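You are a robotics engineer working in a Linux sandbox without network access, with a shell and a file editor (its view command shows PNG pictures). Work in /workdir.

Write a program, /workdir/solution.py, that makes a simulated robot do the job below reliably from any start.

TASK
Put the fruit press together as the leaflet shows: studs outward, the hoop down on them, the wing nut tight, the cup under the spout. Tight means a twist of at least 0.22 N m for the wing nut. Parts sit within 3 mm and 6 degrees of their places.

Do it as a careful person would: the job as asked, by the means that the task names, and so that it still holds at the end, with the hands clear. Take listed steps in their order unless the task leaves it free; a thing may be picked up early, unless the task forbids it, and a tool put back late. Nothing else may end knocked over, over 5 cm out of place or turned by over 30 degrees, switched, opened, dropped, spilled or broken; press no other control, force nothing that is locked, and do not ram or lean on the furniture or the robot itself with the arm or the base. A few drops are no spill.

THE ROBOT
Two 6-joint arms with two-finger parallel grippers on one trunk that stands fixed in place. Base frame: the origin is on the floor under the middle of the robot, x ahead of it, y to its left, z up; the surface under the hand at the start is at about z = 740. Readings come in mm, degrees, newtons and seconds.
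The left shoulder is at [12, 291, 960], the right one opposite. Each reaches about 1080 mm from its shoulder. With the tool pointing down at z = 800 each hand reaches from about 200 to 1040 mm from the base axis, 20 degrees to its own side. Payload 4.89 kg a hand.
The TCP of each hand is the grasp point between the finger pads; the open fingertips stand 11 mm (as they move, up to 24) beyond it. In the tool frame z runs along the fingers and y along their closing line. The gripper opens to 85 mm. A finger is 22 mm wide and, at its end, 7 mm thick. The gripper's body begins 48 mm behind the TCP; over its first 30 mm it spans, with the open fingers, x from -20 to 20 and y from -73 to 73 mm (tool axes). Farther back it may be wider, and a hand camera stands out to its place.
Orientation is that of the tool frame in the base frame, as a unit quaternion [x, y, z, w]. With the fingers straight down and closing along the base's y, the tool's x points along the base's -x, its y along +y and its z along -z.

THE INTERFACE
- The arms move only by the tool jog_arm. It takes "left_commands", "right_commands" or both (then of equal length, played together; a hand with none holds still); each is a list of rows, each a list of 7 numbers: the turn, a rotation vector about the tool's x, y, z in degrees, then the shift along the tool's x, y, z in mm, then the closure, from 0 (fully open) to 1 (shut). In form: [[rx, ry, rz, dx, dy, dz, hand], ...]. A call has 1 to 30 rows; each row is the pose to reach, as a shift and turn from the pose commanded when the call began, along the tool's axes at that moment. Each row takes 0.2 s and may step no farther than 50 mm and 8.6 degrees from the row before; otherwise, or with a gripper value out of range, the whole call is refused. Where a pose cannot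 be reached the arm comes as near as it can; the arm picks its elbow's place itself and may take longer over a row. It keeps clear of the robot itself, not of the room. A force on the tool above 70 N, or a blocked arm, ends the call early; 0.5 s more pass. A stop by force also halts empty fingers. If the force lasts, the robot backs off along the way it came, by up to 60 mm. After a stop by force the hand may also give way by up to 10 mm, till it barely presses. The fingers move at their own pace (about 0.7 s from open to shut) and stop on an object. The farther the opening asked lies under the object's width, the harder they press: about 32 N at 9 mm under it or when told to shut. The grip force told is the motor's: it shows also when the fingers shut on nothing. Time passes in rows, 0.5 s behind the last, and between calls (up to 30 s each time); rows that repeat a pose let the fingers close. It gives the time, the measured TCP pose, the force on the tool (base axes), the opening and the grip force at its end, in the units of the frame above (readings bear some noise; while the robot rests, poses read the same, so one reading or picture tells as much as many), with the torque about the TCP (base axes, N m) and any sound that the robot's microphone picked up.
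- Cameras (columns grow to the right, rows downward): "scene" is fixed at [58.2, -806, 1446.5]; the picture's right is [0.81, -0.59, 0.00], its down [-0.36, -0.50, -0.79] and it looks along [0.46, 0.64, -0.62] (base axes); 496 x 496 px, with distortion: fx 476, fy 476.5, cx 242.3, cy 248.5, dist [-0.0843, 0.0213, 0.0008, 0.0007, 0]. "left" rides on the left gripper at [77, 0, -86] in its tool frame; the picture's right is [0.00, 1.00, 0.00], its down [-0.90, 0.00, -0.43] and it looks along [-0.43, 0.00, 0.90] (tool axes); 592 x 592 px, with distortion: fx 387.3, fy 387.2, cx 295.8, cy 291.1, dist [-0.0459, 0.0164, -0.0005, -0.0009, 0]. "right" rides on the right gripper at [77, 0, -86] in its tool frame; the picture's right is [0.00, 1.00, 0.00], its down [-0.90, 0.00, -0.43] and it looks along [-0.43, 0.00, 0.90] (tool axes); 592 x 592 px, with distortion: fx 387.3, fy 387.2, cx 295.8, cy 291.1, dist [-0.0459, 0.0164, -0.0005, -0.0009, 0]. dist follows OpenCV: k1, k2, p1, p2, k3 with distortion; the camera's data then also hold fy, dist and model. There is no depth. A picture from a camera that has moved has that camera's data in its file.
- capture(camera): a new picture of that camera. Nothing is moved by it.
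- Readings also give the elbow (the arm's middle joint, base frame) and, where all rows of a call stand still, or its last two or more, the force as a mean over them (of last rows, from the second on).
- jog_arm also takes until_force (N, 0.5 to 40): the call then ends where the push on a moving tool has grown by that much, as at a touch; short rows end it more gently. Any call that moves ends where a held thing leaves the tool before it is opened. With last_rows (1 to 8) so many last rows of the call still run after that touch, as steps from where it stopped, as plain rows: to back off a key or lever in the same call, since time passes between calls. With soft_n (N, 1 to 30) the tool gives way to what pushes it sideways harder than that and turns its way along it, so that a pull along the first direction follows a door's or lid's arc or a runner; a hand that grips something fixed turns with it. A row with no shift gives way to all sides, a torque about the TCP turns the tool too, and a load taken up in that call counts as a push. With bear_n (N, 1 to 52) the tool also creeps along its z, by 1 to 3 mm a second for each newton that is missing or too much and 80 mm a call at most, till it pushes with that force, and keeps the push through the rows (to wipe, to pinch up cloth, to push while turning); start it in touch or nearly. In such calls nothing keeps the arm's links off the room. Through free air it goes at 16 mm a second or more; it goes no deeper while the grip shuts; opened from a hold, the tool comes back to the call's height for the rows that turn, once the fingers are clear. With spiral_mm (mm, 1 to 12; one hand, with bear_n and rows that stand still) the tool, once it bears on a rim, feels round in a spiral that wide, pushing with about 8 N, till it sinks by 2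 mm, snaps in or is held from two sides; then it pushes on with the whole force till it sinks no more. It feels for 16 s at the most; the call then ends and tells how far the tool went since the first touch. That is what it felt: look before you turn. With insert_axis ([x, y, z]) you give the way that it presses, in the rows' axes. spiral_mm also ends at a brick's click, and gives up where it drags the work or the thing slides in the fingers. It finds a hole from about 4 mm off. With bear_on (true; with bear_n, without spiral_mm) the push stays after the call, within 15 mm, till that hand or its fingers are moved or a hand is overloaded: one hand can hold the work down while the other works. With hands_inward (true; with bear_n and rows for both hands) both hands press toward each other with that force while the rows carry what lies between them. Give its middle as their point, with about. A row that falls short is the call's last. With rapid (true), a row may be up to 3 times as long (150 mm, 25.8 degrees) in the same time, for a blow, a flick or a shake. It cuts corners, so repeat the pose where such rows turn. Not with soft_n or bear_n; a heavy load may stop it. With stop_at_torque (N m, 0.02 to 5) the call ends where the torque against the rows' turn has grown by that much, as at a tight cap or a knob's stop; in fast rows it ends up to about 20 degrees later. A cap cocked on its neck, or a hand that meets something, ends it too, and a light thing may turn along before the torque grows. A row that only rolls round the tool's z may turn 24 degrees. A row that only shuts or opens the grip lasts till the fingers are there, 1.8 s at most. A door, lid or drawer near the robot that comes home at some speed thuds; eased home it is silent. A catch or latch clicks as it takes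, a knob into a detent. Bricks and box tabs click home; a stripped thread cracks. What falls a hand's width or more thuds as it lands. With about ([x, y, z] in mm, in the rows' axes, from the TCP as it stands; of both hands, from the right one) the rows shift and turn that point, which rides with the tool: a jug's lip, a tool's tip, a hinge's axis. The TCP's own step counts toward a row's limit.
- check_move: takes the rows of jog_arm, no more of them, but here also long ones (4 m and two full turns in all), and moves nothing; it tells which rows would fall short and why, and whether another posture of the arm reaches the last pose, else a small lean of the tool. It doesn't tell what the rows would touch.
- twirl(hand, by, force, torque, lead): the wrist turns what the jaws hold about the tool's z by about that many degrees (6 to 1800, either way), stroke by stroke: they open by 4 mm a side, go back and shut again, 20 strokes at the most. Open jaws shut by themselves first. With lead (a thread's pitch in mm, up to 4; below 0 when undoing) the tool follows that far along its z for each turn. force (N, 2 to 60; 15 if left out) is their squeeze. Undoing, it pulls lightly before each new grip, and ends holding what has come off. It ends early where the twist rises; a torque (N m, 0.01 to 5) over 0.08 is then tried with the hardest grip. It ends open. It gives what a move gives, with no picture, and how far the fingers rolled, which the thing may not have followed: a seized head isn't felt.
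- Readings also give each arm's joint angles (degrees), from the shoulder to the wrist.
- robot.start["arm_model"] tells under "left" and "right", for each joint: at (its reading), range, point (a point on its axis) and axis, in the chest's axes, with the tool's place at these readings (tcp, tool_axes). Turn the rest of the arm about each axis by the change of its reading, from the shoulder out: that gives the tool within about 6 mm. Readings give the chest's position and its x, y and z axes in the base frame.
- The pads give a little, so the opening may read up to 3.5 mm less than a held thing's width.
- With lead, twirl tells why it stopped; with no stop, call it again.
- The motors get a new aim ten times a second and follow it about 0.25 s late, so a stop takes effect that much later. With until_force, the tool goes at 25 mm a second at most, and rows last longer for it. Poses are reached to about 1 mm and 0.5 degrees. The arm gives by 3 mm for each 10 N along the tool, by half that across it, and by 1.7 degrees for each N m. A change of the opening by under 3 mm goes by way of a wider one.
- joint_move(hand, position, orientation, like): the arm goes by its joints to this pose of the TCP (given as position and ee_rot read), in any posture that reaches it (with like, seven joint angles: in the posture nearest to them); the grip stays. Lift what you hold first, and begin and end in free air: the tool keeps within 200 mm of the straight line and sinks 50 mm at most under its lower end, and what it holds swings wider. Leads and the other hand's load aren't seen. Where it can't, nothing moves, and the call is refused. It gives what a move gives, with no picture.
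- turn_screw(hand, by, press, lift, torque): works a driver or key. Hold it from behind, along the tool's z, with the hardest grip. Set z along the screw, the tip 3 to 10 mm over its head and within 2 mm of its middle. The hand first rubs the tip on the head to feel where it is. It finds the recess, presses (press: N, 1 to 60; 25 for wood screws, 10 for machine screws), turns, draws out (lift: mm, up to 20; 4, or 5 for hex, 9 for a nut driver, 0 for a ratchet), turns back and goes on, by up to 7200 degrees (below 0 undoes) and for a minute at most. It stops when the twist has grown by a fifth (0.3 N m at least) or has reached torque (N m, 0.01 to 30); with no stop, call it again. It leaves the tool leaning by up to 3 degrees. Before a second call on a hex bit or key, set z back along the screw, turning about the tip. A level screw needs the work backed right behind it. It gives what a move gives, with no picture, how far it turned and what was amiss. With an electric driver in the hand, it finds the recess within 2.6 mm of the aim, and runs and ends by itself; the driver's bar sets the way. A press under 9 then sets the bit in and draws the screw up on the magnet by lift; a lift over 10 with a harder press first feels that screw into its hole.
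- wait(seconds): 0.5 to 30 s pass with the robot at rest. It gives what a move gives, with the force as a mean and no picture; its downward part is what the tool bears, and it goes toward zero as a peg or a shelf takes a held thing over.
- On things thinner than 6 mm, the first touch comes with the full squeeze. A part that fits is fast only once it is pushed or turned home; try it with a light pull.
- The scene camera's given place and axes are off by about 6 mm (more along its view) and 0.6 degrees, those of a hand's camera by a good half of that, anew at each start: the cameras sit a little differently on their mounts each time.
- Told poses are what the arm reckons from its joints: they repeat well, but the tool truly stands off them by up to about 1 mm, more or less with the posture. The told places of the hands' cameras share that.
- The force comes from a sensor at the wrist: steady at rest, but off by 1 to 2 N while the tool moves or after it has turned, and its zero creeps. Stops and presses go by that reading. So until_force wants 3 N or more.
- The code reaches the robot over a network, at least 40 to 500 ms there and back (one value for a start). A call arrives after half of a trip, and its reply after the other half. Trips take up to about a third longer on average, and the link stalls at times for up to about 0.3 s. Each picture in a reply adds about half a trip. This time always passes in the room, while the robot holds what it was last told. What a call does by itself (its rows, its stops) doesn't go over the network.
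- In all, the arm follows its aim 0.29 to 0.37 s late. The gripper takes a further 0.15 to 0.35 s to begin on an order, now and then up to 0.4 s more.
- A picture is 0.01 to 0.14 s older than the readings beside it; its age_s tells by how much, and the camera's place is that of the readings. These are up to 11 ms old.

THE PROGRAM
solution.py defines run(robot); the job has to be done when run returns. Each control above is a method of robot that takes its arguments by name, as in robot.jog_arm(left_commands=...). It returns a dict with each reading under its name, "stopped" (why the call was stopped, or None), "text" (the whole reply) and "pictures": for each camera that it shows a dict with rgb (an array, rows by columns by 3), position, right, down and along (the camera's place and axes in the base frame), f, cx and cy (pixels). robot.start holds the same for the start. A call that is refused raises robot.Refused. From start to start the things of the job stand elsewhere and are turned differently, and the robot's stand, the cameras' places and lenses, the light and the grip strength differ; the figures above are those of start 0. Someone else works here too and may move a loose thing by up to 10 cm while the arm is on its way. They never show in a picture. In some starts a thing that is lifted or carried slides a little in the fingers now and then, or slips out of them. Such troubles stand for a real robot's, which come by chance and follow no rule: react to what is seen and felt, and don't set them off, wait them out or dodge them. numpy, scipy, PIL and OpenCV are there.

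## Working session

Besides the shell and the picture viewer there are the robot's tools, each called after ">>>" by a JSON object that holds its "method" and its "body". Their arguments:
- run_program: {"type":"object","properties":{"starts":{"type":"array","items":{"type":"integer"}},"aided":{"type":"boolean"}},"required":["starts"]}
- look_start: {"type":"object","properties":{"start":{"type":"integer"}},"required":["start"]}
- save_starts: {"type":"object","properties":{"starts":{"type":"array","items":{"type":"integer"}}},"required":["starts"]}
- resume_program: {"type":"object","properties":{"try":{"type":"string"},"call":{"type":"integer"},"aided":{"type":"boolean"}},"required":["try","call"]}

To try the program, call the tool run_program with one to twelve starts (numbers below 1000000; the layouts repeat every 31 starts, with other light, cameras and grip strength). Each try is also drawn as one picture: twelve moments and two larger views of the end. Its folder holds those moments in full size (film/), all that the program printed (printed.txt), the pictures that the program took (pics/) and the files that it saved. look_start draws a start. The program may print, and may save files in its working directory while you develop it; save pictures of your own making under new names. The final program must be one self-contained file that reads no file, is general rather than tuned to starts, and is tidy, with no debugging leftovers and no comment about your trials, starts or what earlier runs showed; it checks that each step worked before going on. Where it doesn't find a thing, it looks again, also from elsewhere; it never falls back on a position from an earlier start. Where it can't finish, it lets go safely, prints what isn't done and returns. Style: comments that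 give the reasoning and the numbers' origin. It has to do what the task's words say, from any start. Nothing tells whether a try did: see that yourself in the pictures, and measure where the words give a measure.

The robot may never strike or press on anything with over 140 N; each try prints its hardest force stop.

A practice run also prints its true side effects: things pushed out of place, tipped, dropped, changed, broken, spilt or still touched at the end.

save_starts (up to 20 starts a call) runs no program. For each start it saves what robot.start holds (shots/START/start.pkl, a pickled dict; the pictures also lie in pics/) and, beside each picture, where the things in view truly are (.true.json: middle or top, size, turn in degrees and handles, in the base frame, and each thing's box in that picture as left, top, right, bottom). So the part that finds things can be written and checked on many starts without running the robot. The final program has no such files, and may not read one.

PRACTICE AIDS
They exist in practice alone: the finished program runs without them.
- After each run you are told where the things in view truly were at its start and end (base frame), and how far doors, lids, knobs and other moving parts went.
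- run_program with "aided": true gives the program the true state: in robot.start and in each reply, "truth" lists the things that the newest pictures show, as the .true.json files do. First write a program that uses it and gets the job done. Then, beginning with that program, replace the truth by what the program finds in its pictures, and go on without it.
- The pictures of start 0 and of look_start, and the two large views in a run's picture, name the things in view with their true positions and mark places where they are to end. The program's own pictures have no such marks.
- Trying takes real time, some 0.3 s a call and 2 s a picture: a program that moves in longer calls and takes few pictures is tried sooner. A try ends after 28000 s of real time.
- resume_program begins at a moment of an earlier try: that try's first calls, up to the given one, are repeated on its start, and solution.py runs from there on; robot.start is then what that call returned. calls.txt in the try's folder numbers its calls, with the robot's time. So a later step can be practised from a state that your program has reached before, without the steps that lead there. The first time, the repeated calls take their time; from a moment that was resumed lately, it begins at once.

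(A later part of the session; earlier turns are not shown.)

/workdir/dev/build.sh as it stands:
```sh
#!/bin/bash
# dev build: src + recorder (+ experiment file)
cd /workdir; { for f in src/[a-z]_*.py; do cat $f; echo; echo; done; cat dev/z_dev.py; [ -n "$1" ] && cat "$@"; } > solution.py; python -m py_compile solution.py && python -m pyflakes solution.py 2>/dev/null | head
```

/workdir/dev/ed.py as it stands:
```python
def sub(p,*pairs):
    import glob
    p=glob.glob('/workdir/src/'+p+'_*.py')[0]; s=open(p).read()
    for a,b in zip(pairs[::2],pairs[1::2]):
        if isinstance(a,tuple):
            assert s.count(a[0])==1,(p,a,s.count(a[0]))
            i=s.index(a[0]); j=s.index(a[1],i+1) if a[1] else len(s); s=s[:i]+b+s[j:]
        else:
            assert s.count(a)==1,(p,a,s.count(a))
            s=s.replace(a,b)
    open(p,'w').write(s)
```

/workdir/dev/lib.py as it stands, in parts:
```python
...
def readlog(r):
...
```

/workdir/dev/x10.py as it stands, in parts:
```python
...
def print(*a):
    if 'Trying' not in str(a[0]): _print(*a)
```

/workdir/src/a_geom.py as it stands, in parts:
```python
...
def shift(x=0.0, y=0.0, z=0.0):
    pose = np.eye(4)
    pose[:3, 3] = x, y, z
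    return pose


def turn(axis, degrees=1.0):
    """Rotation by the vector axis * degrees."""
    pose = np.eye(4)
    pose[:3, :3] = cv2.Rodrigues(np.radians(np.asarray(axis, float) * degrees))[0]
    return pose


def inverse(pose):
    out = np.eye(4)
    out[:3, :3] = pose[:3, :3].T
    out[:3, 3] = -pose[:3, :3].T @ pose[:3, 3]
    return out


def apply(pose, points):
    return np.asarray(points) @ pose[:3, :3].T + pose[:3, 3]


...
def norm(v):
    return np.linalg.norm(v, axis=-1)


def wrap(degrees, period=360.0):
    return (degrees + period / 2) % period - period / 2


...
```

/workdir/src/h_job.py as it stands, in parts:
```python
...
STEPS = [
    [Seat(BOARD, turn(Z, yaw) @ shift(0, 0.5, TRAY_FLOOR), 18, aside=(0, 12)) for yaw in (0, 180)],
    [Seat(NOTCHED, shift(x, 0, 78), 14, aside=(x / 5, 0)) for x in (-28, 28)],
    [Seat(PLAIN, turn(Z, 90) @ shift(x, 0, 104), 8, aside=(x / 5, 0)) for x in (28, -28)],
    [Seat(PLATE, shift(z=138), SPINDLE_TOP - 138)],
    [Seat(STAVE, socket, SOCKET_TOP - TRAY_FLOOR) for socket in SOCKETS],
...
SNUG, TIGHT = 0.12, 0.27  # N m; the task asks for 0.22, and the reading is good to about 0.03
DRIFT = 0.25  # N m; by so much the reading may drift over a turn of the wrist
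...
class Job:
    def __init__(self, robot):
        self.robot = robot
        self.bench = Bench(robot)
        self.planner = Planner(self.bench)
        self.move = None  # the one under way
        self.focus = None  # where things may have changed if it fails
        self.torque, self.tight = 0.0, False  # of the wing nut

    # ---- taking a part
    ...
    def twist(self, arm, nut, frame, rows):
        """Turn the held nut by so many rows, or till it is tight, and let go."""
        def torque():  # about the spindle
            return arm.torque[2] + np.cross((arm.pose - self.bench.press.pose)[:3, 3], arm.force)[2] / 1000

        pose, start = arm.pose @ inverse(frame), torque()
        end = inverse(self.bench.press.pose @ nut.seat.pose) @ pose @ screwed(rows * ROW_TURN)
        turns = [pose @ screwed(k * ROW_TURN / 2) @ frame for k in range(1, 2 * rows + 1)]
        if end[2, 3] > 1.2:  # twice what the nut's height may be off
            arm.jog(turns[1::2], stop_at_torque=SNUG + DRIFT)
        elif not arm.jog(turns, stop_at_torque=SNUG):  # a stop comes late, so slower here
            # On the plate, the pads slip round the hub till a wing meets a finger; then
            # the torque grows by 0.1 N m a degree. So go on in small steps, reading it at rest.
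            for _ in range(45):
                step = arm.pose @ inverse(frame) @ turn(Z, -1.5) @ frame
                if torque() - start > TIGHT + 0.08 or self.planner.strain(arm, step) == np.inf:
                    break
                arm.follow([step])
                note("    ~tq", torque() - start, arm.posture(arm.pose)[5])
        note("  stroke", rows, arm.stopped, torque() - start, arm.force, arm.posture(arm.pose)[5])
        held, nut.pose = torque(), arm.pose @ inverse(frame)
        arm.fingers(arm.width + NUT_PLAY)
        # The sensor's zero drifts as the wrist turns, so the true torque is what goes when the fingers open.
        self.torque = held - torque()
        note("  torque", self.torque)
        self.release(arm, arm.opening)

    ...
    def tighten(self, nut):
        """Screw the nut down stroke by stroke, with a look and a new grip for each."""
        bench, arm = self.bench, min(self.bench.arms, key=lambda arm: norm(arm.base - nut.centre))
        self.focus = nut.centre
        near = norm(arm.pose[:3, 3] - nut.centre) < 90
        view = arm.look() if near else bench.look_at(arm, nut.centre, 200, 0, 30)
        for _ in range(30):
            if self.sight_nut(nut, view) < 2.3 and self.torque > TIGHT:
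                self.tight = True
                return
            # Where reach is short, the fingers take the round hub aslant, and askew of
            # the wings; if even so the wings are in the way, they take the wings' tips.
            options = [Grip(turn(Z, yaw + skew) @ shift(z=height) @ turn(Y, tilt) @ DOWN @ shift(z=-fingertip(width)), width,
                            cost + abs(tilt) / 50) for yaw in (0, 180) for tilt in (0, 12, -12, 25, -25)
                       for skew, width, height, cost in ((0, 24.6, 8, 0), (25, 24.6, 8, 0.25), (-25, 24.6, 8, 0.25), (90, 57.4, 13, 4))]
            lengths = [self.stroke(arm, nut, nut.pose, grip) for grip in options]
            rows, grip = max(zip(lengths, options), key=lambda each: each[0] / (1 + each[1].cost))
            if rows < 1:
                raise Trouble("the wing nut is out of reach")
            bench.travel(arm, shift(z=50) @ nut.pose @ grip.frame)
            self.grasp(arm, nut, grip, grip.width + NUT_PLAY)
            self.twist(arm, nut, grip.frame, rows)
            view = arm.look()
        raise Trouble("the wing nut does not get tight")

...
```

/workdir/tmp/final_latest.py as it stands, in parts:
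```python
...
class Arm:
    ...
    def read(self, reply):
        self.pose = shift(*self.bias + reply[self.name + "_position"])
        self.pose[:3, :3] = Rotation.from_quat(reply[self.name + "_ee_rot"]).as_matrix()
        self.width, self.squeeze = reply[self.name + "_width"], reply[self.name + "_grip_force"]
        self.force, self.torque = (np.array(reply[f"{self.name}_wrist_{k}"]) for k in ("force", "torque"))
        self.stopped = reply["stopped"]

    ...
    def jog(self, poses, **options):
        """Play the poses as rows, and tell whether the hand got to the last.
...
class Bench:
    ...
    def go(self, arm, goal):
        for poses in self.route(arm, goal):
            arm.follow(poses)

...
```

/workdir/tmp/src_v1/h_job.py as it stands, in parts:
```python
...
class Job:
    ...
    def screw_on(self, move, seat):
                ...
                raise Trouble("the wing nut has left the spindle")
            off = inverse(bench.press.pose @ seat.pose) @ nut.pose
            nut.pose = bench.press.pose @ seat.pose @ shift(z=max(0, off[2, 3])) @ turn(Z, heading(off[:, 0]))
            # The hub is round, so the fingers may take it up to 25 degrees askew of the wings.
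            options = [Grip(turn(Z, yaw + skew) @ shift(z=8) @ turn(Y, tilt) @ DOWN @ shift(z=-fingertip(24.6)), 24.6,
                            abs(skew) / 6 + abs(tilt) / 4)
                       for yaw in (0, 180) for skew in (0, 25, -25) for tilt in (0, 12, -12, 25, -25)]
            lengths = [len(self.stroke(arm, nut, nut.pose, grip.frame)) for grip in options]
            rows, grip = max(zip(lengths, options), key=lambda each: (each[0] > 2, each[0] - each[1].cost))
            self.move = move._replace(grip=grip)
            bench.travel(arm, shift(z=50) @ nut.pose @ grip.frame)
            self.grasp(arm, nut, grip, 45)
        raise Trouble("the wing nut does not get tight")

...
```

View /workdir/tmp/a.png

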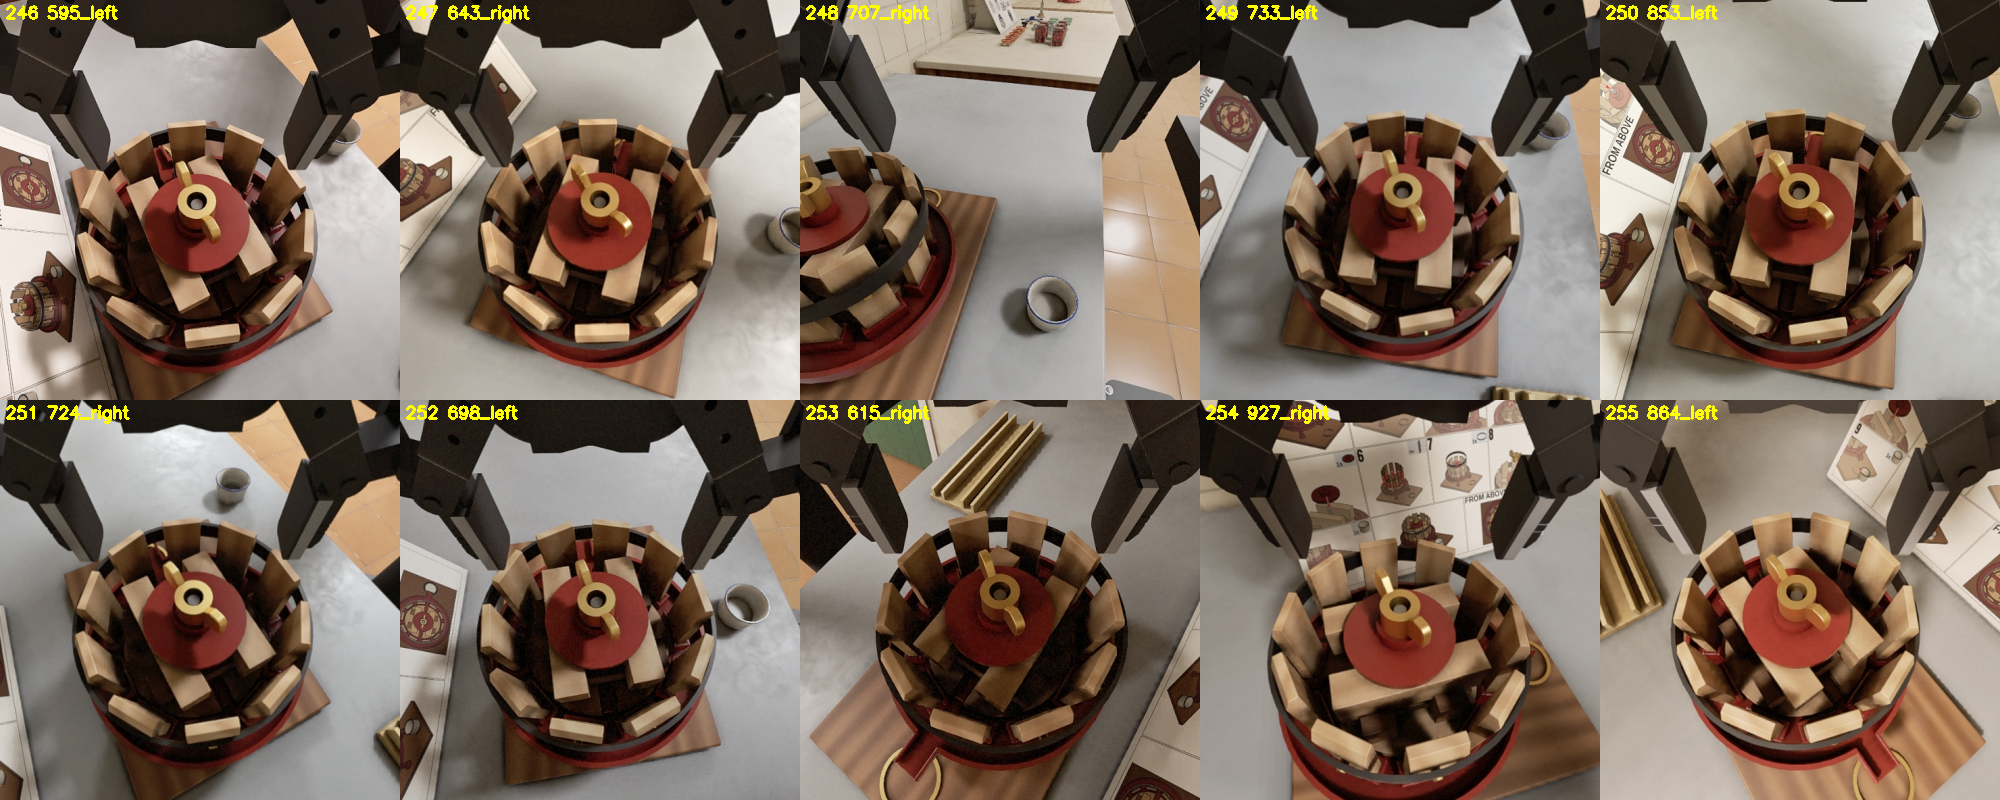

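```bash
cd /workdir && cat > dev/meas.py <<'E'
import numpy as np,sys
def meas(s,txt):
    v=np.array(txt.split(),float).reshape(-1,4); p=v[0]; st=v[1:11]
    yaw=p[3]+np.mean((st[:,3]-p[3]+18)%36-18)
    R=lambda a:np.array([[np.cos(np.radians(a)),-np.sin(np.radians(a))],[np.sin(np.radians(a)),np.cos(np.radians(a))]])
    c=p[:2]-R(yaw)@[36,0]; w=lambda a,m:(a+m/2)%m-m/2
    def best(t,seats,z,m): return min((np.linalg.norm(np.r_[t[:2]-c-R(yaw+a)@o,t[2]-z]),abs(w(t[3]-yaw-a,m)) if m else 0,a) for a,o in seats)
    S=[best(t,[(36*k,[0,83.15]) for k in range(10)],853,360) for t in st]
    o=[best(v[11],[(0,[0,0])],878,0)]+[best(v[k],[(a,[0,38.4]) for a in(0,180)],818,360) for k in(12,15)]+[best(v[13],[(a,[28,0]) for a in(0,180)],835,180),best(v[14],[(a,[28,0]) for a in(90,270)],861,180)]
    print(s,'sockets',len({x[2] for x in S}),'staves %.1f mm %.0f deg'%(max(x[0] for x in S),max(x[1] for x in S)),' '.join('%s %.1f/%.0f'%(n,*x[:2]) for n,x in zip('hoop board board notched plain'.split(),o)))
for l in open(sys.argv[1]):
    s,t=l.split(':'); meas(s,t)
E
cat > tmp/t039.txt <<'E'
246: 719 -11 825 -91 744 -55 853 17 789 73 853 125 694 -54 853 -19 695 104 853 -163 747 104 853 162 787 -26 853 53 803 24 853 90 652 -23 853 -55 653 74 853 -127 637 26 853 -90 721 25 878 -137 681 25 818 89 720 -3 835 -91 692 24 861 1 758 24 818 -91
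247: 781 -68 825 -82 858 -20 853 98 762 -115 853 -10 716 -90 853 -47 790 50 853 170 739 43 853 -153 703 7 853 -118 694 -44 853 -82 813 -107 853 27 835 27 853 134 850 -71 853 62 777 -32 878 -24 738 -38 818 99 781 -60 835 99 748 -37 861 10 813 -26 818 -82
248: 593 -76 825 -87 656 12 853 129 613 40 853 165 522 6 853 -123 562 38 853 -159 526 -92 853 -51 570 -120 853 -15 675 -37 853 93 661 -86 853 57 508 -44 853 -87 620 -118 853 21 591 -38 878 21 552 -42 818 93 589 -12 835 94 564 -42 861 4 628 -37 818 -87
249: 764 -31 825 -91 740 84 853 -163 848 4 853 90 832 -45 853 54 698 54 853 -126 790 -75 853 17 791 84 853 162 833 53 853 126 697 -44 853 -54 739 -75 853 -19 682 6 853 -90 765 6 878 69 803 5 818 -91 764 32 835 -90 793 5 861 -179 726 4 818 89
250: 613 -26 825 -94 637 -71 853 14 686 54 853 122 647 87 853 158 585 -68 853 -21 680 -43 853 50 551 63 853 -130 698 4 853 87 595 91 853 -166 545 -35 853 -57 532 15 853 -94 615 11 878 162 655 7 818 -93 614 -18 835 -94 587 11 861 176 579 14 818 86
251: 794 -71 825 -92 713 -32 853 -92 879 -39 853 88 727 -82 853 -56 818 -116 853 16 865 11 853 123 773 44 853 -164 861 -87 853 51 825 43 853 160 767 -113 853 -21 731 16 853 -128 796 -37 878 43 757 -34 818 87 796 -8 835 -92 824 -36 861 -180 835 -36 818 -91
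252: 789 20 825 -87 857 10 853 57 766 -24 853 -15 853 109 853 129 705 52 853 -87 809 137 853 165 817 -22 853 21 871 61 853 93 723 3 853 -51 758 134 853 -159 718 101 853 -123 788 57 878 -13 826 58 818 -87 785 84 835 -87 759 53 861 -176 748 53 818 93
253: 654 -131 825 -94 676 -177 853 14 688 -18 853 159 720 -149 853 50 637 -15 853 -167 738 -102 853 86 624 -172 853 -23 573 -90 853 -95 593 -42 853 -130 728 -52 853 122 585 -140 853 -58 658 -96 878 46 619 -93 818 85 655 -124 835 -94 629 -94 861 176 695 -98 818 -94
254: 911 -102 825 -91 844 -113 853 -55 828 -65 853 -91 981 -19 853 125 935 -145 853 17 995 -68 853 89 845 -16 853 -127 939 13 853 161 978 -117 853 52 885 -145 853 -19 888 13 853 -163 912 -66 878 163 951 -66 818 -91 911 -38 835 90 883 -66 861 1 873 -66 818 88
255: 770 144 825 -90 796 259 853 162 687 180 853 -90 796 100 853 18 837 131 853 54 745 259 853 -162 854 179 853 90 745 100 853 -18 838 229 853 126 702 229 853 -126 703 131 853 -54 769 180 878 163 731 180 818 91 771 152 835 -90 798 181 861 2 808 181 818 -89
E
python dev/meas.py tmp/t039.txt
for d in runs/0[23]*_start*; do s=${d##*start}; [ ${#s} -le 3 ] && [ -f $d/printed.txt ] && echo -n "$(basename $d|cut -c1-3)/$s:$(cat $d/printed.txt $d/notes.txt 2>/dev/null| grep -c 'TROUBLE.*left the tool\|Trying.*left the tool') "; done; echo
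for s in 251 252 255; do echo $s; ls runs/039_start$s/pics | sort -n | sed 's/_\(.\).*/\1/' | tr '\n' ' '; echo; done
```

```text
246 sockets 10 staves 1.7 mm 180 deg hoop 1.6/0 board 0.5/0 board 0.6/0 notched 0.9/0 plain 1.5/2
247 sockets 10 staves 1.6 mm 180 deg hoop 1.1/0 board 0.2/1 board 1.3/0 notched 1.1/1 plain 0.7/2
248 sockets 10 staves 1.6 mm 180 deg hoop 2.1/0 board 0.8/0 board 1.8/0 notched 0.7/1 plain 1.0/1
249 sockets 10 staves 1.4 mm 180 deg hoop 1.3/0 board 0.5/1 board 1.2/1 notched 1.1/0 plain 0.8/1
250 sockets 10 staves 1.2 mm 180 deg hoop 1.1/0 board 1.4/1 board 2.6/0 notched 0.5/0 plain 0.8/0
251 sockets 10 staves 1.1 mm 180 deg hoop 2.0/0 board 0.5/1 board 1.3/1 notched 1.1/0 plain 0.6/2
252 sockets 10 staves 1.5 mm 180 deg hoop 1.4/0 board 0.5/0 board 1.2/0 notched 0.7/0 plain 1.5/1
253 sockets 10 staves 1.8 mm 180 deg hoop 1.6/0 board 1.0/1 board 0.1/0 notched 1.1/0 plain 1.0/0
254 sockets 10 staves 1.2 mm 180 deg hoop 0.3/0 board 1.2/0 board 0.8/1 notched 1.2/1 plain 0.9/2
255 sockets 10 staves 1.3 mm 180 deg hoop 1.0/0 board 0.6/1 board 1.1/1 notched 1.0/0 plain 1.0/2
020/111:0 021/28:0 021/8:0 022/125:2 022/130:0 022/132:0 022/143:0 022/148:0 022/151:0 022/152:0 022/153:0 023/125:0 024/125:2 025/125:0 026/125:0 027/125:0 028/156:0 028/159:2 028/160:10 028/161:0 028/164:0 028/166:0 028/169:0 028/170:0 028/174:0 029/14:0 029/16:2 029/17:0 029/22:0 030/175:0 030/176:0 030/177:2 030/178:0 030/180:0 030/182:8 030/183:2 030/185:0 030/192:0 030/203:0 037/218:0 037/224:0 037/225:0 037/227:4 037/229:0 037/230:0 037/233:0 037/236:0 037/241:0 037/243:0 037/244:0 037/245:0 039/246:1 039/247:0 039/248:1 039/249:0 039/250:2 039/251:4 039/252:5 039/253:0 039/254:0 039/255:4 
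251
000l 000l 000r 000r 000s 000s 001s 001s 002l 002l 003r 003r 007r 007r 009r 009r 012r 012r 018l 018l 021l 021l 023l 023l 026l 026l 028l 028l 031l 031l 033l 033l 036l 036l 038l 038l 041l 041l 045r 045r 047r 047r 050r 050r 052r 052r 055r 055r 058r 058r 069r 069r 079r 079r 084r 084r 094r 094r 103r 103r 107r 107r 116r 116r 125r 125r 129r 129r 138r 138r 147r 147r 150r 150r 159r 159r 161r 161r 164r 164r 166r 166r 175r 175r 183r 183r 186r 186r 188r 188r 190r 190r 192r 192r 196r 196r 198r 198r 200r 200r 202r 202r 212r 212r 214r 214r 217r 217r 219r 219r 221r 221r 223r 223r 227r 227r 236r 236r 244r 244r 246r 246r 248r 248r 252r 252r 261r 261r 270r 270r 273r 273r 284l 284l 286l 286l 288l 288l 294r 294r 301r 301r 309r 309r 312r 312r 323r 323r 330r 330r 334l 334l 343l 343l 350l 350l 357r 357r 365r 365r 372r 372r 377l 377l 385l 385l 392l 392l 395l 395l 404l 404l 411l 411l 415l 415l 424l 424l 431l 431l 436r 436r 445r 445r 452r 452r 455l 455l 464l 464l 466l 466l 468l 468l 470l 470l 478l 478l 486l 486l 489l 489l 501l 501l 509l 509l 512l 512l 520l 520l 527l 527l 530l 530l 541l 541l 548l 548l 552r 552r 560r 560r 570r 570r 584r 584r 598r 598r 613r 613r 627r 627r 642r 642r 656r 656r 669r 669r 687r 687r 724r 724r 727r 727r 739r 739r 746r 746r 
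252
000l 000l 000r 000r 000s 000s 001s 001s 002l 002l 003r 003r 007r 007r 010r 010r 012r 012r 018l 018l 021l 021l 023l 023l 026l 026l 028l 028l 031l 031l 033l 033l 036l 036l 038l 038l 041l 041l 045r 045r 047r 047r 050r 050r 052r 052r 055r 055r 061l 061l 072l 072l 082l 082l 087r 087r 097r 097r 099r 099r 102r 102r 104r 104r 115r 115r 124r 124r 128r 128r 137r 137r 146r 146r 148r 148r 157r 157r 166r 166r 169r 169r 178r 178r 187r 187r 191r 191r 199r 199r 202r 202r 204r 204r 207r 207r 216r 216r 218r 218r 220r 220r 224r 224r 226r 226r 228r 228r 230r 230r 240r 240r 249r 249r 251r 251r 253r 253r 256r 256r 266r 266r 275r 275r 279l 279l 286l 286l 294l 294l 297l 297l 307l 307l 314l 314l 320r 320r 328r 328r 335r 335r 340l 340l 349l 349l 358l 358l 360l 360l 370l 370l 378l 378l 382l 382l 390l 390l 398l 398l 400l 400l 409l 409l 417l 417l 420l 420l 428l 428l 436l 436l 439l 439l 447l 447l 454l 454l 457l 457l 467l 467l 469l 469l 471l 471l 474l 474l 484l 484l 491l 491l 494l 494l 502l 502l 510l 510l 514l 514l 523l 523l 525l 525l 527l 527l 529l 529l 540l 540l 547l 547l 550l 550l 559l 559l 570l 570l 584l 584l 597l 597l 613l 613l 626l 626l 640l 640l 655l 655l 669l 669l 698l 698l 703r 703r 715r 715r 722r 722r 
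255
000l 000l 000r 000r 000s 000s 001s 001s 002l 002l 003r 003r 007r 007r 009r 009r 012r 012r 018l 018l 020l 020l 023l 023l 029r 029r 035l 035l 037l 037l 040l 040l 042l 042l 045l 045l 047l 047l 051r 051r 054r 054r 056r 056r 059r 059r 061r 061r 068l 068l 078l 078l 087l 087l 091l 091l 100l 100l 110l 110l 114r 114r 125r 125r 134r 134r 139r 139r 148r 148r 157r 157r 161r 161r 170r 170r 179r 179r 183r 183r 193r 193r 201r 201r 207l 207l 216l 216l 223l 223l 226l 226l 229l 229l 231l 231l 233l 233l 243l 243l 250l 250l 275l 275l 277l 277l 285l 285l 293l 293l 295l 295l 304l 304l 311l 311l 315l 315l 324l 324l 333l 333l 335l 335l 344l 344l 352l 352l 355l 355l 363l 363l 371l 371l 373l 373l 382l 382l 390l 390l 393l 393l 402l 402l 410l 410l 413l 413l 421l 421l 428l 428l 432l 432l 441l 441l 450l 450l 452l 452l 455l 455l 457l 457l 465l 465l 467l 467l 469l 469l 471l 471l 481l 481l 488l 488l 492l 492l 500l 500l 503l 503l 505l 505l 507l 507l 516l 516l 518l 518l 520l 520l 522l 522l 532l 532l 534l 534l 536l 536l 539l 539l 541l 541l 544l 544l 547r 547r 549r 549r 551r 551r 553r 553r 558l 558l 561l 561l 563l 563l 566l 566l 569l 569l 571l 571l 574r 574r 576r 576r 578r 578r 580r 580r 582r 582r 585r 585r 587r 587r 589r 589r 591r 591r 595l 595l 597l 597l 600l 600l 602l 602l 604l 604l 606l 606l 609r 609r 611r 611r 613r 613r 616r 616r 620r 620r 623l 623l 625l 625l 627l 627l 630l 630l 639l 639l 646l 646l 650l 650l 660l 660l 670l 670l 686l 686l 699l 699l 715l 715l 728l 728l 744l 744l 757l 757l 775l 775l 831l 831l 864l 864l 867r 867r 879r 879r 887r 887r 
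```

```bash
cd /workdir && sed -i 's/abs(w(t\[3\]-yaw-a,m)) if m/abs(w(t[3]-yaw-a-180*(z==853),m)) if m/' dev/meas.py && python dev/meas.py tmp/t039.txt | cut -c1-40 && cat > tmp/q.py <<'E'
exec(open('dev/lib.py').read())
L=readlog('038_start1120')
for n in (0,len(L)-2,len(L)-1):
    t=L[n][2].get('truth'); print(n,L[n][0],type(t),len(t) if t else None); print(str(t)[:700])
E
python tmp/q.py; ls -d runs/03[1-8]_start1[01]??*
```

```text
246 sockets 10 staves 1.7 mm 1 deg hoop 
247 sockets 10 staves 1.6 mm 1 deg hoop 
248 sockets 10 staves 1.6 mm 0 deg hoop 
249 sockets 10 staves 1.4 mm 1 deg hoop 
250 sockets 10 staves 1.2 mm 1 deg hoop 
251 sockets 10 staves 1.1 mm 1 deg hoop 
252 sockets 10 staves 1.5 mm 0 deg hoop 
253 sockets 10 staves 1.8 mm 1 deg hoop 
254 sockets 10 staves 1.2 mm 1 deg hoop 
255 sockets 10 staves 1.3 mm 0 deg hoop 
0 start <class 'list'> 16
[{'name': 'press base', 'centre': [789.0, 20.0, 825.0], 'size': [308.0, 232.0, 170.0], 'yaw': -87.0, 'tilt': 0, 'foot_top_z': [740.0, 910.0]}, {'name': 'basket stave', 'centre': [619.0, 196.0, 789.0], 'size': [32.0, 16.0, 98.0], 'yaw': 80.0, 'tilt': 0, 'foot_top_z': [740.0, 838.0]}, {'name': 'basket stave', 'centre': [528.0, 390.0, 789.0], 'size': [32.0, 16.0, 98.0], 'yaw': -57.0, 'tilt': 0, 'foot_top_z': [740.0, 838.0]}, {'name': 'basket stave', 'centre': [561.0, 552.0, 789.0], 'size': [32.0, 16.0, 98.0], 'yaw': 129.0, 'tilt': 0, 'foot_top_z': [740.0, 838.0]}, {'name': 'basket stave', 'centre': [881.0, 216.0, 789.0], 'size': [32.0, 16.0, 98.0], 'yaw': -44.0, 'tilt': 0, 'foot_top_z': [740.0,
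835 capture <class 'list'> 16
[{'name': 'press base', 'centre': [789.0, 20.0, 825.0], 'size': [308.0, 232.0, 170.0], 'yaw': -87.0, 'tilt': 0, 'foot_top_z': [740.0, 910.0]}, {'name': 'basket stave', 'centre': [858.0, 11.0, 853.0], 'size': [32.0, 16.0, 98.0], 'yaw': 57.0, 'tilt': 0, 'foot_top_z': [804.0, 902.0]}, {'name': 'basket stave', 'centre': [766.0, -24.0, 853.0], 'size': [32.0, 16.0, 98.0], 'yaw': -15.0, 'tilt': 0, 'foot_top_z': [804.0, 902.0]}, {'name': 'basket stave', 'centre': [853.0, 108.0, 853.0], 'size': [32.0, 16.0, 98.0], 'yaw': 129.0, 'tilt': 0, 'foot_top_z': [804.0, 902.0]}, {'name': 'basket stave', 'centre': [704.0, 52.0, 853.0], 'size': [32.0, 16.0, 98.0], 'yaw': -87.0, 'tilt': 0, 'foot_top_z': [804.0, 9
836 jog_arm <class 'list'> 16
[{'name': 'press base', 'centre': [789.0, 20.0, 825.0], 'size': [308.0, 232.0, 170.0], 'yaw': -87.0, 'tilt': 0, 'foot_top_z': [740.0, 910.0]}, {'name': 'basket stave', 'centre': [858.0, 11.0, 853.0], 'size': [32.0, 16.0, 98.0], 'yaw': 57.0, 'tilt': 0, 'foot_top_z': [804.0, 902.0]}, {'name': 'basket stave', 'centre': [766.0, -24.0, 853.0], 'size': [32.0, 16.0, 98.0], 'yaw': -15.0, 'tilt': 0, 'foot_top_z': [804.0, 902.0]}, {'name': 'basket stave', 'centre': [853.0, 108.0, 853.0], 'size': [32.0, 16.0, 98.0], 'yaw': 129.0, 'tilt': 0, 'foot_top_z': [804.0, 902.0]}, {'name': 'basket stave', 'centre': [704.0, 52.0, 853.0], 'size': [32.0, 16.0, 98.0], 'yaw': -87.0, 'tilt': 0, 'foot_top_z': [804.0, 9
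runs/031_start1100
runs/031_start1103
runs/031_start1118
runs/031_start1119
runs/031_start1120
runs/031_start1121
runs/031_start1125
runs/031_start1127
runs/031_start1130
runs/032_start1103
runs/032_start1118
runs/032_start1120
runs/032_start1125
runs/033_start1103
runs/033_start1118
runs/033_start1120
runs/033_start1121
runs/033_start1125
runs/034_start1118
runs/034_start1119
runs/034_start1120
runs/034_start1121
runs/034_start1130
runs/035_start1120
runs/036_start1130
runs/038_start1100
runs/038_start1120
runs/038_start1125
runs/038_start1127
runs/038_start1133
runs/038_start1136
runs/038_start1139
runs/038_start1142
```

```bash
cd /workdir && cat > dev/track.py <<'E'
exec(open('/workdir/dev/lib.py').read())
for d in sorted(sum([glob.glob(f'/workdir/runs/{a}_start*') for a in sys.argv[1:]],[])):
    r=os.path.basename(d)
    try: L=readlog(r)
    except Exception as e: print(r,e); continue
    hist=collections.defaultdict(list)
    for n,l in enumerate(L):
        T=l[2].get('truth') or []
        P=[t for t in T if t['name']=='press base']
        if not P or l[0]!='capture': continue
        F=shift(*P[0]['centre'][:2],0)@turn(Z,P[0]['yaw'])@shift(-36)
        for t in T:
            spec={'half round board':(818,(0,38)),'notched block':(835,(28,0)),'plain block':(861,(0,28)),'iron hoop':(878,(0,0))}.get(t['name'])
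            if not spec: continue
            p=apply(inverse(F),t['centre'])
            if norm(p[:2])>60 or abs(p[2]-spec[0])>5: continue
            sg=1 if p[:2]@spec[1]>=0 else -1
            e=norm(np.r_[p[:2]-sg*np.array(spec[1]),p[2]-spec[0]]); a=0 if 'hoop' in t['name'] else abs(wrap(t['yaw']-P[0]['yaw'],90))
            h=hist[t['name'][:5],sg]
            if not h or abs(e-h[-1][1])>1.1 or abs(a-h[-1][2])>1.5: h.append((n,round(e,1),a))
    print(r,'; '.join(k[0]+' '+' '.join('%d:%.1f/%d'%x for x in h) for k,h in hist.items() if len(h)>1 or h[0][1]>2))
E
python dev/track.py 031 032 033 034 038; cat dev/x10.py
```

```text
031_start1100 
031_start1103 half  101:1.0/0 738:2.2/0; plain 245:1.0/0 738:1.0/2
031_start1118 
031_start1119 
031_start1120 
031_start1121 
031_start1125 notch 135:0.0/0 186:2.2/0
031_start1127 
031_start1130 
032_start1103 
032_start1118 
032_start1120 
032_start1125 
033_start1103 
033_start1118 
033_start1120 
033_start1121 
033_start1125 
034_start1118 
034_start1119 
034_start1120 
034_start1121 
034_start1130 
038_start1100 
038_start1120 plain 273:0.5/0 796:1.7/3
038_start1125 plain 173:1.4/0 688:0.0/1
038_start1127 half  60:0.0/0 811:2.2/0; plain 215:0.0/0 811:2.0/1
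038_start1133 half  62:0.5/0 760:2.2/1; notch 102:0.1/0 688:1.5/0; plain 169:0.6/0 760:2.6/3
038_start1136 
038_start1139 half  77:0.0/0 869:2.2/1; plain 279:1.0/0 840:1.0/2
038_start1142 
# practice only: let go of parts on the way, to exercise the recovery
_go=Bench.go; _dropped=set(); _rng=[]
_P={BOARD:.5,NOTCHED:.5,PLAIN:.5,PLATE:.8,STAVE:.25,HOOP:.8,NUT:.9,CUP:1}
def _go2(s,arm,goal):
    if not _rng: _rng.append(np.random.default_rng(int(abs(s.middle[0])*1000)))
    key=sum(t.seat is not None for t in s.things)
    if arm.load and key not in _dropped:
        _dropped.add(key)
        if _rng[0].random()<_P[arm.load.kind]:
            poses=s.route(arm,goal)[0]; k=min(len(poses),int(_rng[0].integers(3,18)))
            batch=line(arm.pose,poses[0])+poses[1:k]; steps=[inverse(arm.pose)@p for p in batch+batch[-1:]*2]
            rows=[np.r_[rotvec(st),st[:3,3],1-(arm.opening if i<k-4 else min(85,arm.width+6))/OPEN].round(4).tolist() for i,st in enumerate(steps)]
            arm.read(s.robot.jog_arm(**{arm.name+'_commands':rows})); arm.fingers(arm.opening)
            note('DROP',arm.load.kind.name,k,len(poses),(inverse(s.press.pose)@arm.pose)[:3,3]); arm.load.pose=arm.pose@arm.hold
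            raise Trouble('drop '+arm.load.kind.name)
    return _go(s,arm,goal)
Bench.go=_go2
_print=print
def print(*a):
    if 'Trying' not in str(a[0]): _print(*a)
```

```bash
cd /workdir && cat > dev/track2.py <<'E'
exec(open('/workdir/dev/lib.py').read())
for r in sys.argv[1:]:
    L=readlog(r); last=None
    ns=[n for n,l in enumerate(L) if l[0]=='jog_arm' and l[1].get('stop_at_torque')]
    print(r)
    for n in range(ns[-1]-1,min(len(L),ns[-1]+52)):
        l=L[n]; T=l[2].get('truth') or []
        h='left' if 'left_commands' in L[ns[-1]][1] else 'right'
        P=[t for t in T if t['name']=='press base']
        if not P or h+'_wrist_force' not in l[2]: continue
        F=shift(*P[0]['centre'][:2],0)@turn(Z,P[0]['yaw'])@shift(-36)
        s=' | '.join('%s %5.1f %5.1f %d'%(t['name'][:2],*apply(inverse(F),t['centre'])[:2],wrap(t['yaw']-P[0]['yaw'],90)) for t in T if t['name'][:2] in('ha','no','pl'))
        if s!=last: print(n,'%.0f'%l[2]['clock'],'roll %.0f'%l[2][h+'_joint angles'][6],'w',l[2][h+'_width'],np.array(l[2][h+'_wrist_force']).round(),l[2][h+'_wrist_torque'][2],s)
        last=s
E
python dev/track2.py 038_start1133 038_start1127 038_start1120 038_start1139 038_start1125 031_start1103
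```

```text
038_start1133
726 1717 roll 169 w 23.1 [2. 3. 0.] 0.02 ha  -0.3 -38.6 0 | no -28.0  -1.1 0 | pl  -1.5  28.3 1 | ha  -0.7  38.4 0
727 1721 roll 129 w 23.1 [2. 0. 0.] -0.11 ha  -0.3 -38.6 0 | no -28.0  -1.1 0 | pl  -1.5  28.3 1 | ha  -0.7  39.4 0
736 1733 roll 116 w 23.1 [ 1. -0. -0.] 0.14 ha  -0.3 -38.6 0 | no -28.0  -1.1 0 | pl  -1.5  28.3 2 | ha  -0.7  39.4 0
738 1736 roll 113 w 23.1 [ 3. -0.  0.] 0.22 ha  -0.3 -38.6 0 | no -28.0  -1.1 0 | pl  -1.5  28.3 2 | ha  -1.7  39.3 0
740 1739 roll 110 w 23.1 [1. 0. 0.] 0.16 ha  -0.3 -38.6 0 | no -28.0  -1.1 0 | pl  -1.5  28.3 2 | ha  -1.7  40.3 0
746 1747 roll 101 w 23.5 [2. 0. 0.] 0.18 ha  -0.3 -38.6 0 | no -28.0  -1.1 0 | pl  -1.5  28.3 3 | ha  -1.7  40.3 0
747 1748 roll 99 w 24.1 [1. 0. 2.] 0.21 ha  -0.3 -38.6 0 | no -28.0  -1.1 0 | pl  -2.5  28.3 3 | ha  -1.7  40.3 0
749 1751 roll 96 w 24.5 [ 2.  0. -0.] 0.13 ha  -0.3 -38.6 0 | no -28.0  -1.1 0 | pl  -2.5  28.3 3 | ha  -1.7  40.3 1
751 1754 roll 94 w 24.5 [2. 1. 0.] 0.16 ha  -0.3 -38.6 0 | no -29.0  -1.1 0 | pl  -2.5  27.3 3 | ha  -1.7  39.3 1
754 1760 roll 89 w 24.8 [1. 0. 2.] 0.24 ha  -0.3 -38.6 0 | no -29.0  -1.1 1 | pl  -2.5  27.3 3 | ha  -1.7  39.3 1
038_start1127
764 1701 roll 168 w 23.1 [-2. -0.  0.] 0.07 ha  -0.0  40.0 0 | no  28.0   1.0 1 | pl   0.0 -28.0 1 | ha   1.0 -38.0 1
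765 1705 roll 129 w 23.1 [-0. -1.  0.] -0.13 ha  -0.0  40.0 0 | no  28.0   1.0 1 | pl   0.0 -28.0 1 | ha   1.0 -38.0 0
769 1710 roll 124 w 23.1 [-0. -0. -0.] 0.17 ha  -0.0  40.0 0 | no  28.0   1.0 1 | pl   0.0 -28.0 1 | ha   0.0 -38.0 0
776 1720 roll 113 w 23.1 [-1. -2. -1.] 0.12 ha  -0.0  40.0 0 | no  28.0   1.0 1 | pl   0.0 -28.0 1 | ha   0.0 -37.0 1
778 1722 roll 110 w 23.1 [ 0. -1. -2.] 0.17 ha  -0.0  40.0 0 | no  28.0   1.0 1 | pl   0.0 -28.0 1 | ha   0.0 -37.0 0
783 1728 roll 103 w 23.1 [ 0. -2. -2.] 0.24 ha  -0.0  40.0 0 | no  28.0   1.0 0 | pl  -1.0 -28.0 0 | ha  -1.0 -37.0 0
792 1740 roll 89 w 24.1 [ 0. -1. -3.] 0.17 ha  -0.0  39.0 0 | no  28.0   1.0 -1 | pl  -1.0 -28.0 0 | ha  -1.0 -37.0 0
793 1742 roll 88 w 24.1 [-1. -0. -1.] 0.21 ha  -0.0  39.0 0 | no  28.0   0.0 -1 | pl  -1.0 -28.0 -1 | ha  -1.0 -37.0 0
800 1751 roll 77 w 24.8 [-1. -2. -0.] 0.22 ha  -0.0  39.0 1 | no  28.0   0.0 -1 | pl  -1.0 -28.0 -1 | ha  -1.0 -37.0 0
803 1754 roll 73 w 24.8 [ 0. -0. -3.] 0.34 ha  -0.0  39.0 1 | no  28.0   0.0 -1 | pl  -2.0 -28.0 -1 | ha  -1.0 -37.0 0
805 1757 roll 70 w 24.8 [-0. -3. -3.] 0.34 ha  -0.0  39.0 1 | no  28.0   0.0 -1 | pl  -2.0 -28.0 -1 | ha  -2.0 -37.0 0
806 1758 roll 69 w 24.8 [-2. -0. -2.] 0.43 ha  -0.0  39.0 1 | no  28.0   0.0 -2 | pl  -2.0 -28.0 -1 | ha  -2.0 -37.0 0
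807 1760 roll 68 w 45.1 [-0. -1. -4.] -0.03 ha  -0.0  39.0 1 | no  28.0   0.0 -1 | pl  -2.0 -28.0 -1 | ha  -2.0 -37.0 0
038_start1120
762 1705 roll 168 w 23.3 [-1. -2. -0.] 0.0 ha  -0.0  38.9 0 | no  28.1   1.4 0 | pl   0.5 -27.2 1 | ha  -1.0 -37.1 0
763 1708 roll 129 w 23.3 [1. 0. 0.] -0.15 ha  -0.0  38.9 0 | no  28.1   1.4 0 | pl   0.5 -27.2 1 | ha   0.0 -37.2 0
775 1723 roll 111 w 23.3 [ 2. -0. -0.] 0.12 ha  -0.0  38.9 0 | no  28.1   1.4 0 | pl   0.5 -27.2 2 | ha  -0.0 -38.2 0
777 1726 roll 108 w 23.5 [ 2.  0. -0.] 0.17 ha  -0.0  38.9 0 | no  28.1   1.4 0 | pl   1.5 -27.2 2 | ha  -0.0 -38.2 0
778 1727 roll 107 w 23.5 [ 3.  0. -0.] 0.16 ha  -0.0  38.9 0 | no  28.1   1.4 0 | pl   1.5 -27.2 2 | ha   1.0 -38.2 0
781 1730 roll 102 w 23.5 [ 1.  1. -0.] 0.25 ha  -0.0  38.9 0 | no  28.1   1.4 0 | pl   1.5 -27.2 3 | ha   1.0 -38.2 0
782 1732 roll 101 w 24.0 [1. 1. 1.] 0.18 ha  -0.0  38.9 0 | no  28.1   1.4 0 | pl   1.5 -27.2 3 | ha   1.0 -38.2 1
785 1735 roll 96 w 24.5 [ 0. -2. -0.] 0.19 ha  -0.0  38.9 0 | no  28.1   1.4 0 | pl   1.5 -27.2 3 | ha   1.0 -37.2 1
038_start1139
850 1742 roll 73 w 23.3 [-3.  4.  1.] 0.08 ha   0.0 -39.0 0 | no -27.0  -1.0 1 | pl   0.0  27.0 2 | ha   0.0  38.0 0
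853 1746 roll 95 w 23.3 [-1. -0.  0.] 0.13 ha   0.0 -39.0 0 | no -27.0  -1.0 1 | pl   0.0  28.0 2 | ha   0.0  39.0 0
861 1755 roll 107 w 23.3 [-0. -0. -1.] 0.16 ha   0.0 -39.0 0 | no -27.0  -1.0 1 | pl   0.0  28.0 2 | ha  -1.0  39.0 0
863 1757 roll 110 w 23.3 [-1.  0. -0.] 0.19 ha   0.0 -39.0 0 | no -27.0  -1.0 1 | pl   0.0  28.0 2 | ha  -1.0  40.0 0
864 1758 roll 112 w 23.3 [-2.  0.  1.] 0.33 ha   0.0 -39.0 0 | no -27.0  -1.0 1 | pl   0.0  28.0 3 | ha  -1.0  40.0 0
865 1760 roll 112 w 43.7 [-1.  0. -1.] 0.0 ha   0.0 -39.0 0 | no -27.0  -1.0 1 | pl   0.0  28.0 3 | ha  -1.0  40.0 1
038_start1125
694 1481 roll 114 w 24.7 [-0.  1. -0.] -0.08 ha   0.0 -38.0 0 | no -28.0  -1.0 -1 | pl   0.0 -28.0 1 | ha   1.0  37.0 0
702 1491 roll 103 w 24.3 [2. 0. 0.] -0.01 ha  -1.0 -38.0 0 | no -28.0  -1.0 -1 | pl   0.0 -28.0 1 | ha   1.0  37.0 0
708 1498 roll 94 w 23.2 [-1. -0.  2.] -0.14 ha  -1.0 -38.0 1 | no -28.0  -1.0 -1 | pl   0.0 -28.0 1 | ha   1.0  37.0 0
711 1503 roll 90 w 23.2 [2. 1. 0.] 0.31 ha  -1.0 -38.0 1 | no -28.0  -1.0 -1 | pl  -1.0 -28.0 1 | ha   1.0  37.0 0
031_start1103
687 1702 roll 35 w 24.8 [ 0. -0.  0.] 0.07 ha   0.0  39.0 0 | no  28.0   1.0 1 | pl   1.0 -29.0 1 | ha   0.0 -39.0 0
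688 1704 roll 34 w 24.8 [0. 0. 0.] -0.17 ha   0.0  39.0 0 | no  28.0   1.0 1 | pl   1.0 -28.0 1 | ha   0.0 -38.0 0
691 1708 roll 30 w 24.8 [0. 0. 0.] 0.07 ha   0.0  39.0 0 | no  28.0   1.0 0 | pl   1.0 -28.0 1 | ha   0.0 -38.0 0
703 1725 roll 12 w 23.2 [-1.  0.  1.] 0.12 ha   0.0  39.0 0 | no  28.0   1.0 1 | pl   1.0 -29.0 1 | ha  -1.0 -38.0 0
709 1733 roll 3 w 23.2 [ 0.  0. -0.] 0.05 ha   0.0  39.0 0 | no  28.0   1.0 1 | pl   1.0 -29.0 0 | ha  -1.0 -38.0 0
711 1736 roll 0 w 23.2 [ 1.  0. -0.] 0.19 ha   0.0  39.0 0 | no  28.0   0.0 0 | pl   1.0 -28.0 0 | ha  -1.0 -38.0 0
716 1743 roll -7 w 23.2 [-1.  1.  2.] 0.18 ha   0.0  39.0 0 | no  28.0   0.0 0 | pl   1.0 -28.0 0 | ha  -1.0 -37.0 0
719 1747 roll -12 w 23.6 [1. 1. 0.] 0.22 ha   0.0  39.0 0 | no  28.0   0.0 0 | pl   1.0 -28.0 -1 | ha  -1.0 -37.0 0
724 1754 roll -20 w 24.5 [ 1.  1. -1.] 0.19 ha   0.0  39.0 0 | no  28.0   0.0 0 | pl   1.0 -29.0 -1 | ha  -2.0 -37.0 0
726 1757 roll -23 w 24.5 [0. 2. 2.] 0.14 ha   0.0  39.0 0 | no  28.0   0.0 -1 | pl   1.0 -29.0 -1 | ha  -2.0 -37.0 0
729 1761 roll -27 w 24.8 [2. 1. 0.] 0.2 ha   0.0  39.0 0 | no  28.0   0.0 -1 | pl   0.0 -29.0 -1 | ha  -2.0 -37.0 0
733 1767 roll -33 w 24.8 [-2.  1.  4.] 0.33 ha   0.0  39.0 0 | no  28.0   0.0 -1 | pl   0.0 -28.0 -2 | ha  -2.0 -37.0 0
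734 1769 roll -33 w 45.3 [0. 2. 0.] -0.01 ha   0.0  39.0 0 | no  28.0   0.0 -1 | pl   0.0 -29.0 -2 | ha  -2.0 -37.0 0
```

```bash
cd /workdir && cp -r src tmp/src_039 && cat > tmp/e.py <<'E'
exec(open('dev/ed.py').read())
sub('h','''        self.torque, self.tight = 0.0, False  # of the wing nut
''','''        self.torque, self.snug, self.tight = 0.0, False, False  # of the wing nut
''',
'''        """Turn the held nut by so many rows, or till it is tight, and let go."""''','''        """Turn the held nut by so many rows, till it is snug, or if it was snug, till it is tight; then let go."""''',
'''            arm.jog(turns[1::2], stop_at_torque=SNUG + DRIFT)
        elif not arm.jog(turns, stop_at_torque=SNUG):  # a stop comes late, so slower here
            # On the plate, the pads slip round the hub till a wing meets a finger; then
            # the torque grows by 0.1 N m a degree. So go on in small steps, reading it at rest.
            for _ in range(45):
''','''            arm.jog(turns[1::2], stop_at_torque=SNUG + DRIFT)
        elif not self.snug:  # a stop comes late, so slower here
            self.snug = not arm.jog(turns, stop_at_torque=SNUG)
        else:
            # On the plate the torque grows by 0.1 N m a degree. So go on in small steps, reading it at rest.
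            self.snug = False
            for _ in range(min(45, 5 * rows)):
''',
'''            # the wings; if even so the wings are in the way, they take the wings' tips.
''','''            # the wings; if even so the wings are in the way, they take the wings' tips.
            # So they do when it is snug: on the hub they would slip for a minute till
            # they met a wing, and under so long a twist the blocks creep by 2 mm.
''',
'''            rows, grip = max(zip(lengths, options), key=lambda each: each[0] / (1 + each[1].cost))
''','''            rows, grip = max(zip(lengths, options), key=lambda each: (
                self.snug and each[1].width > 50 and each[0] > 2, each[0] / (1 + each[1].cost)))
''')
E
python tmp/e.py; cat > dev/x11.py <<'E'
# practice only: just the stack and the nut
del STEPS[7], STEPS[4:6]
E
grep -n "~" dev/z_dev.py; dev/build.sh dev/x11.py
```

```text
(no output)
```

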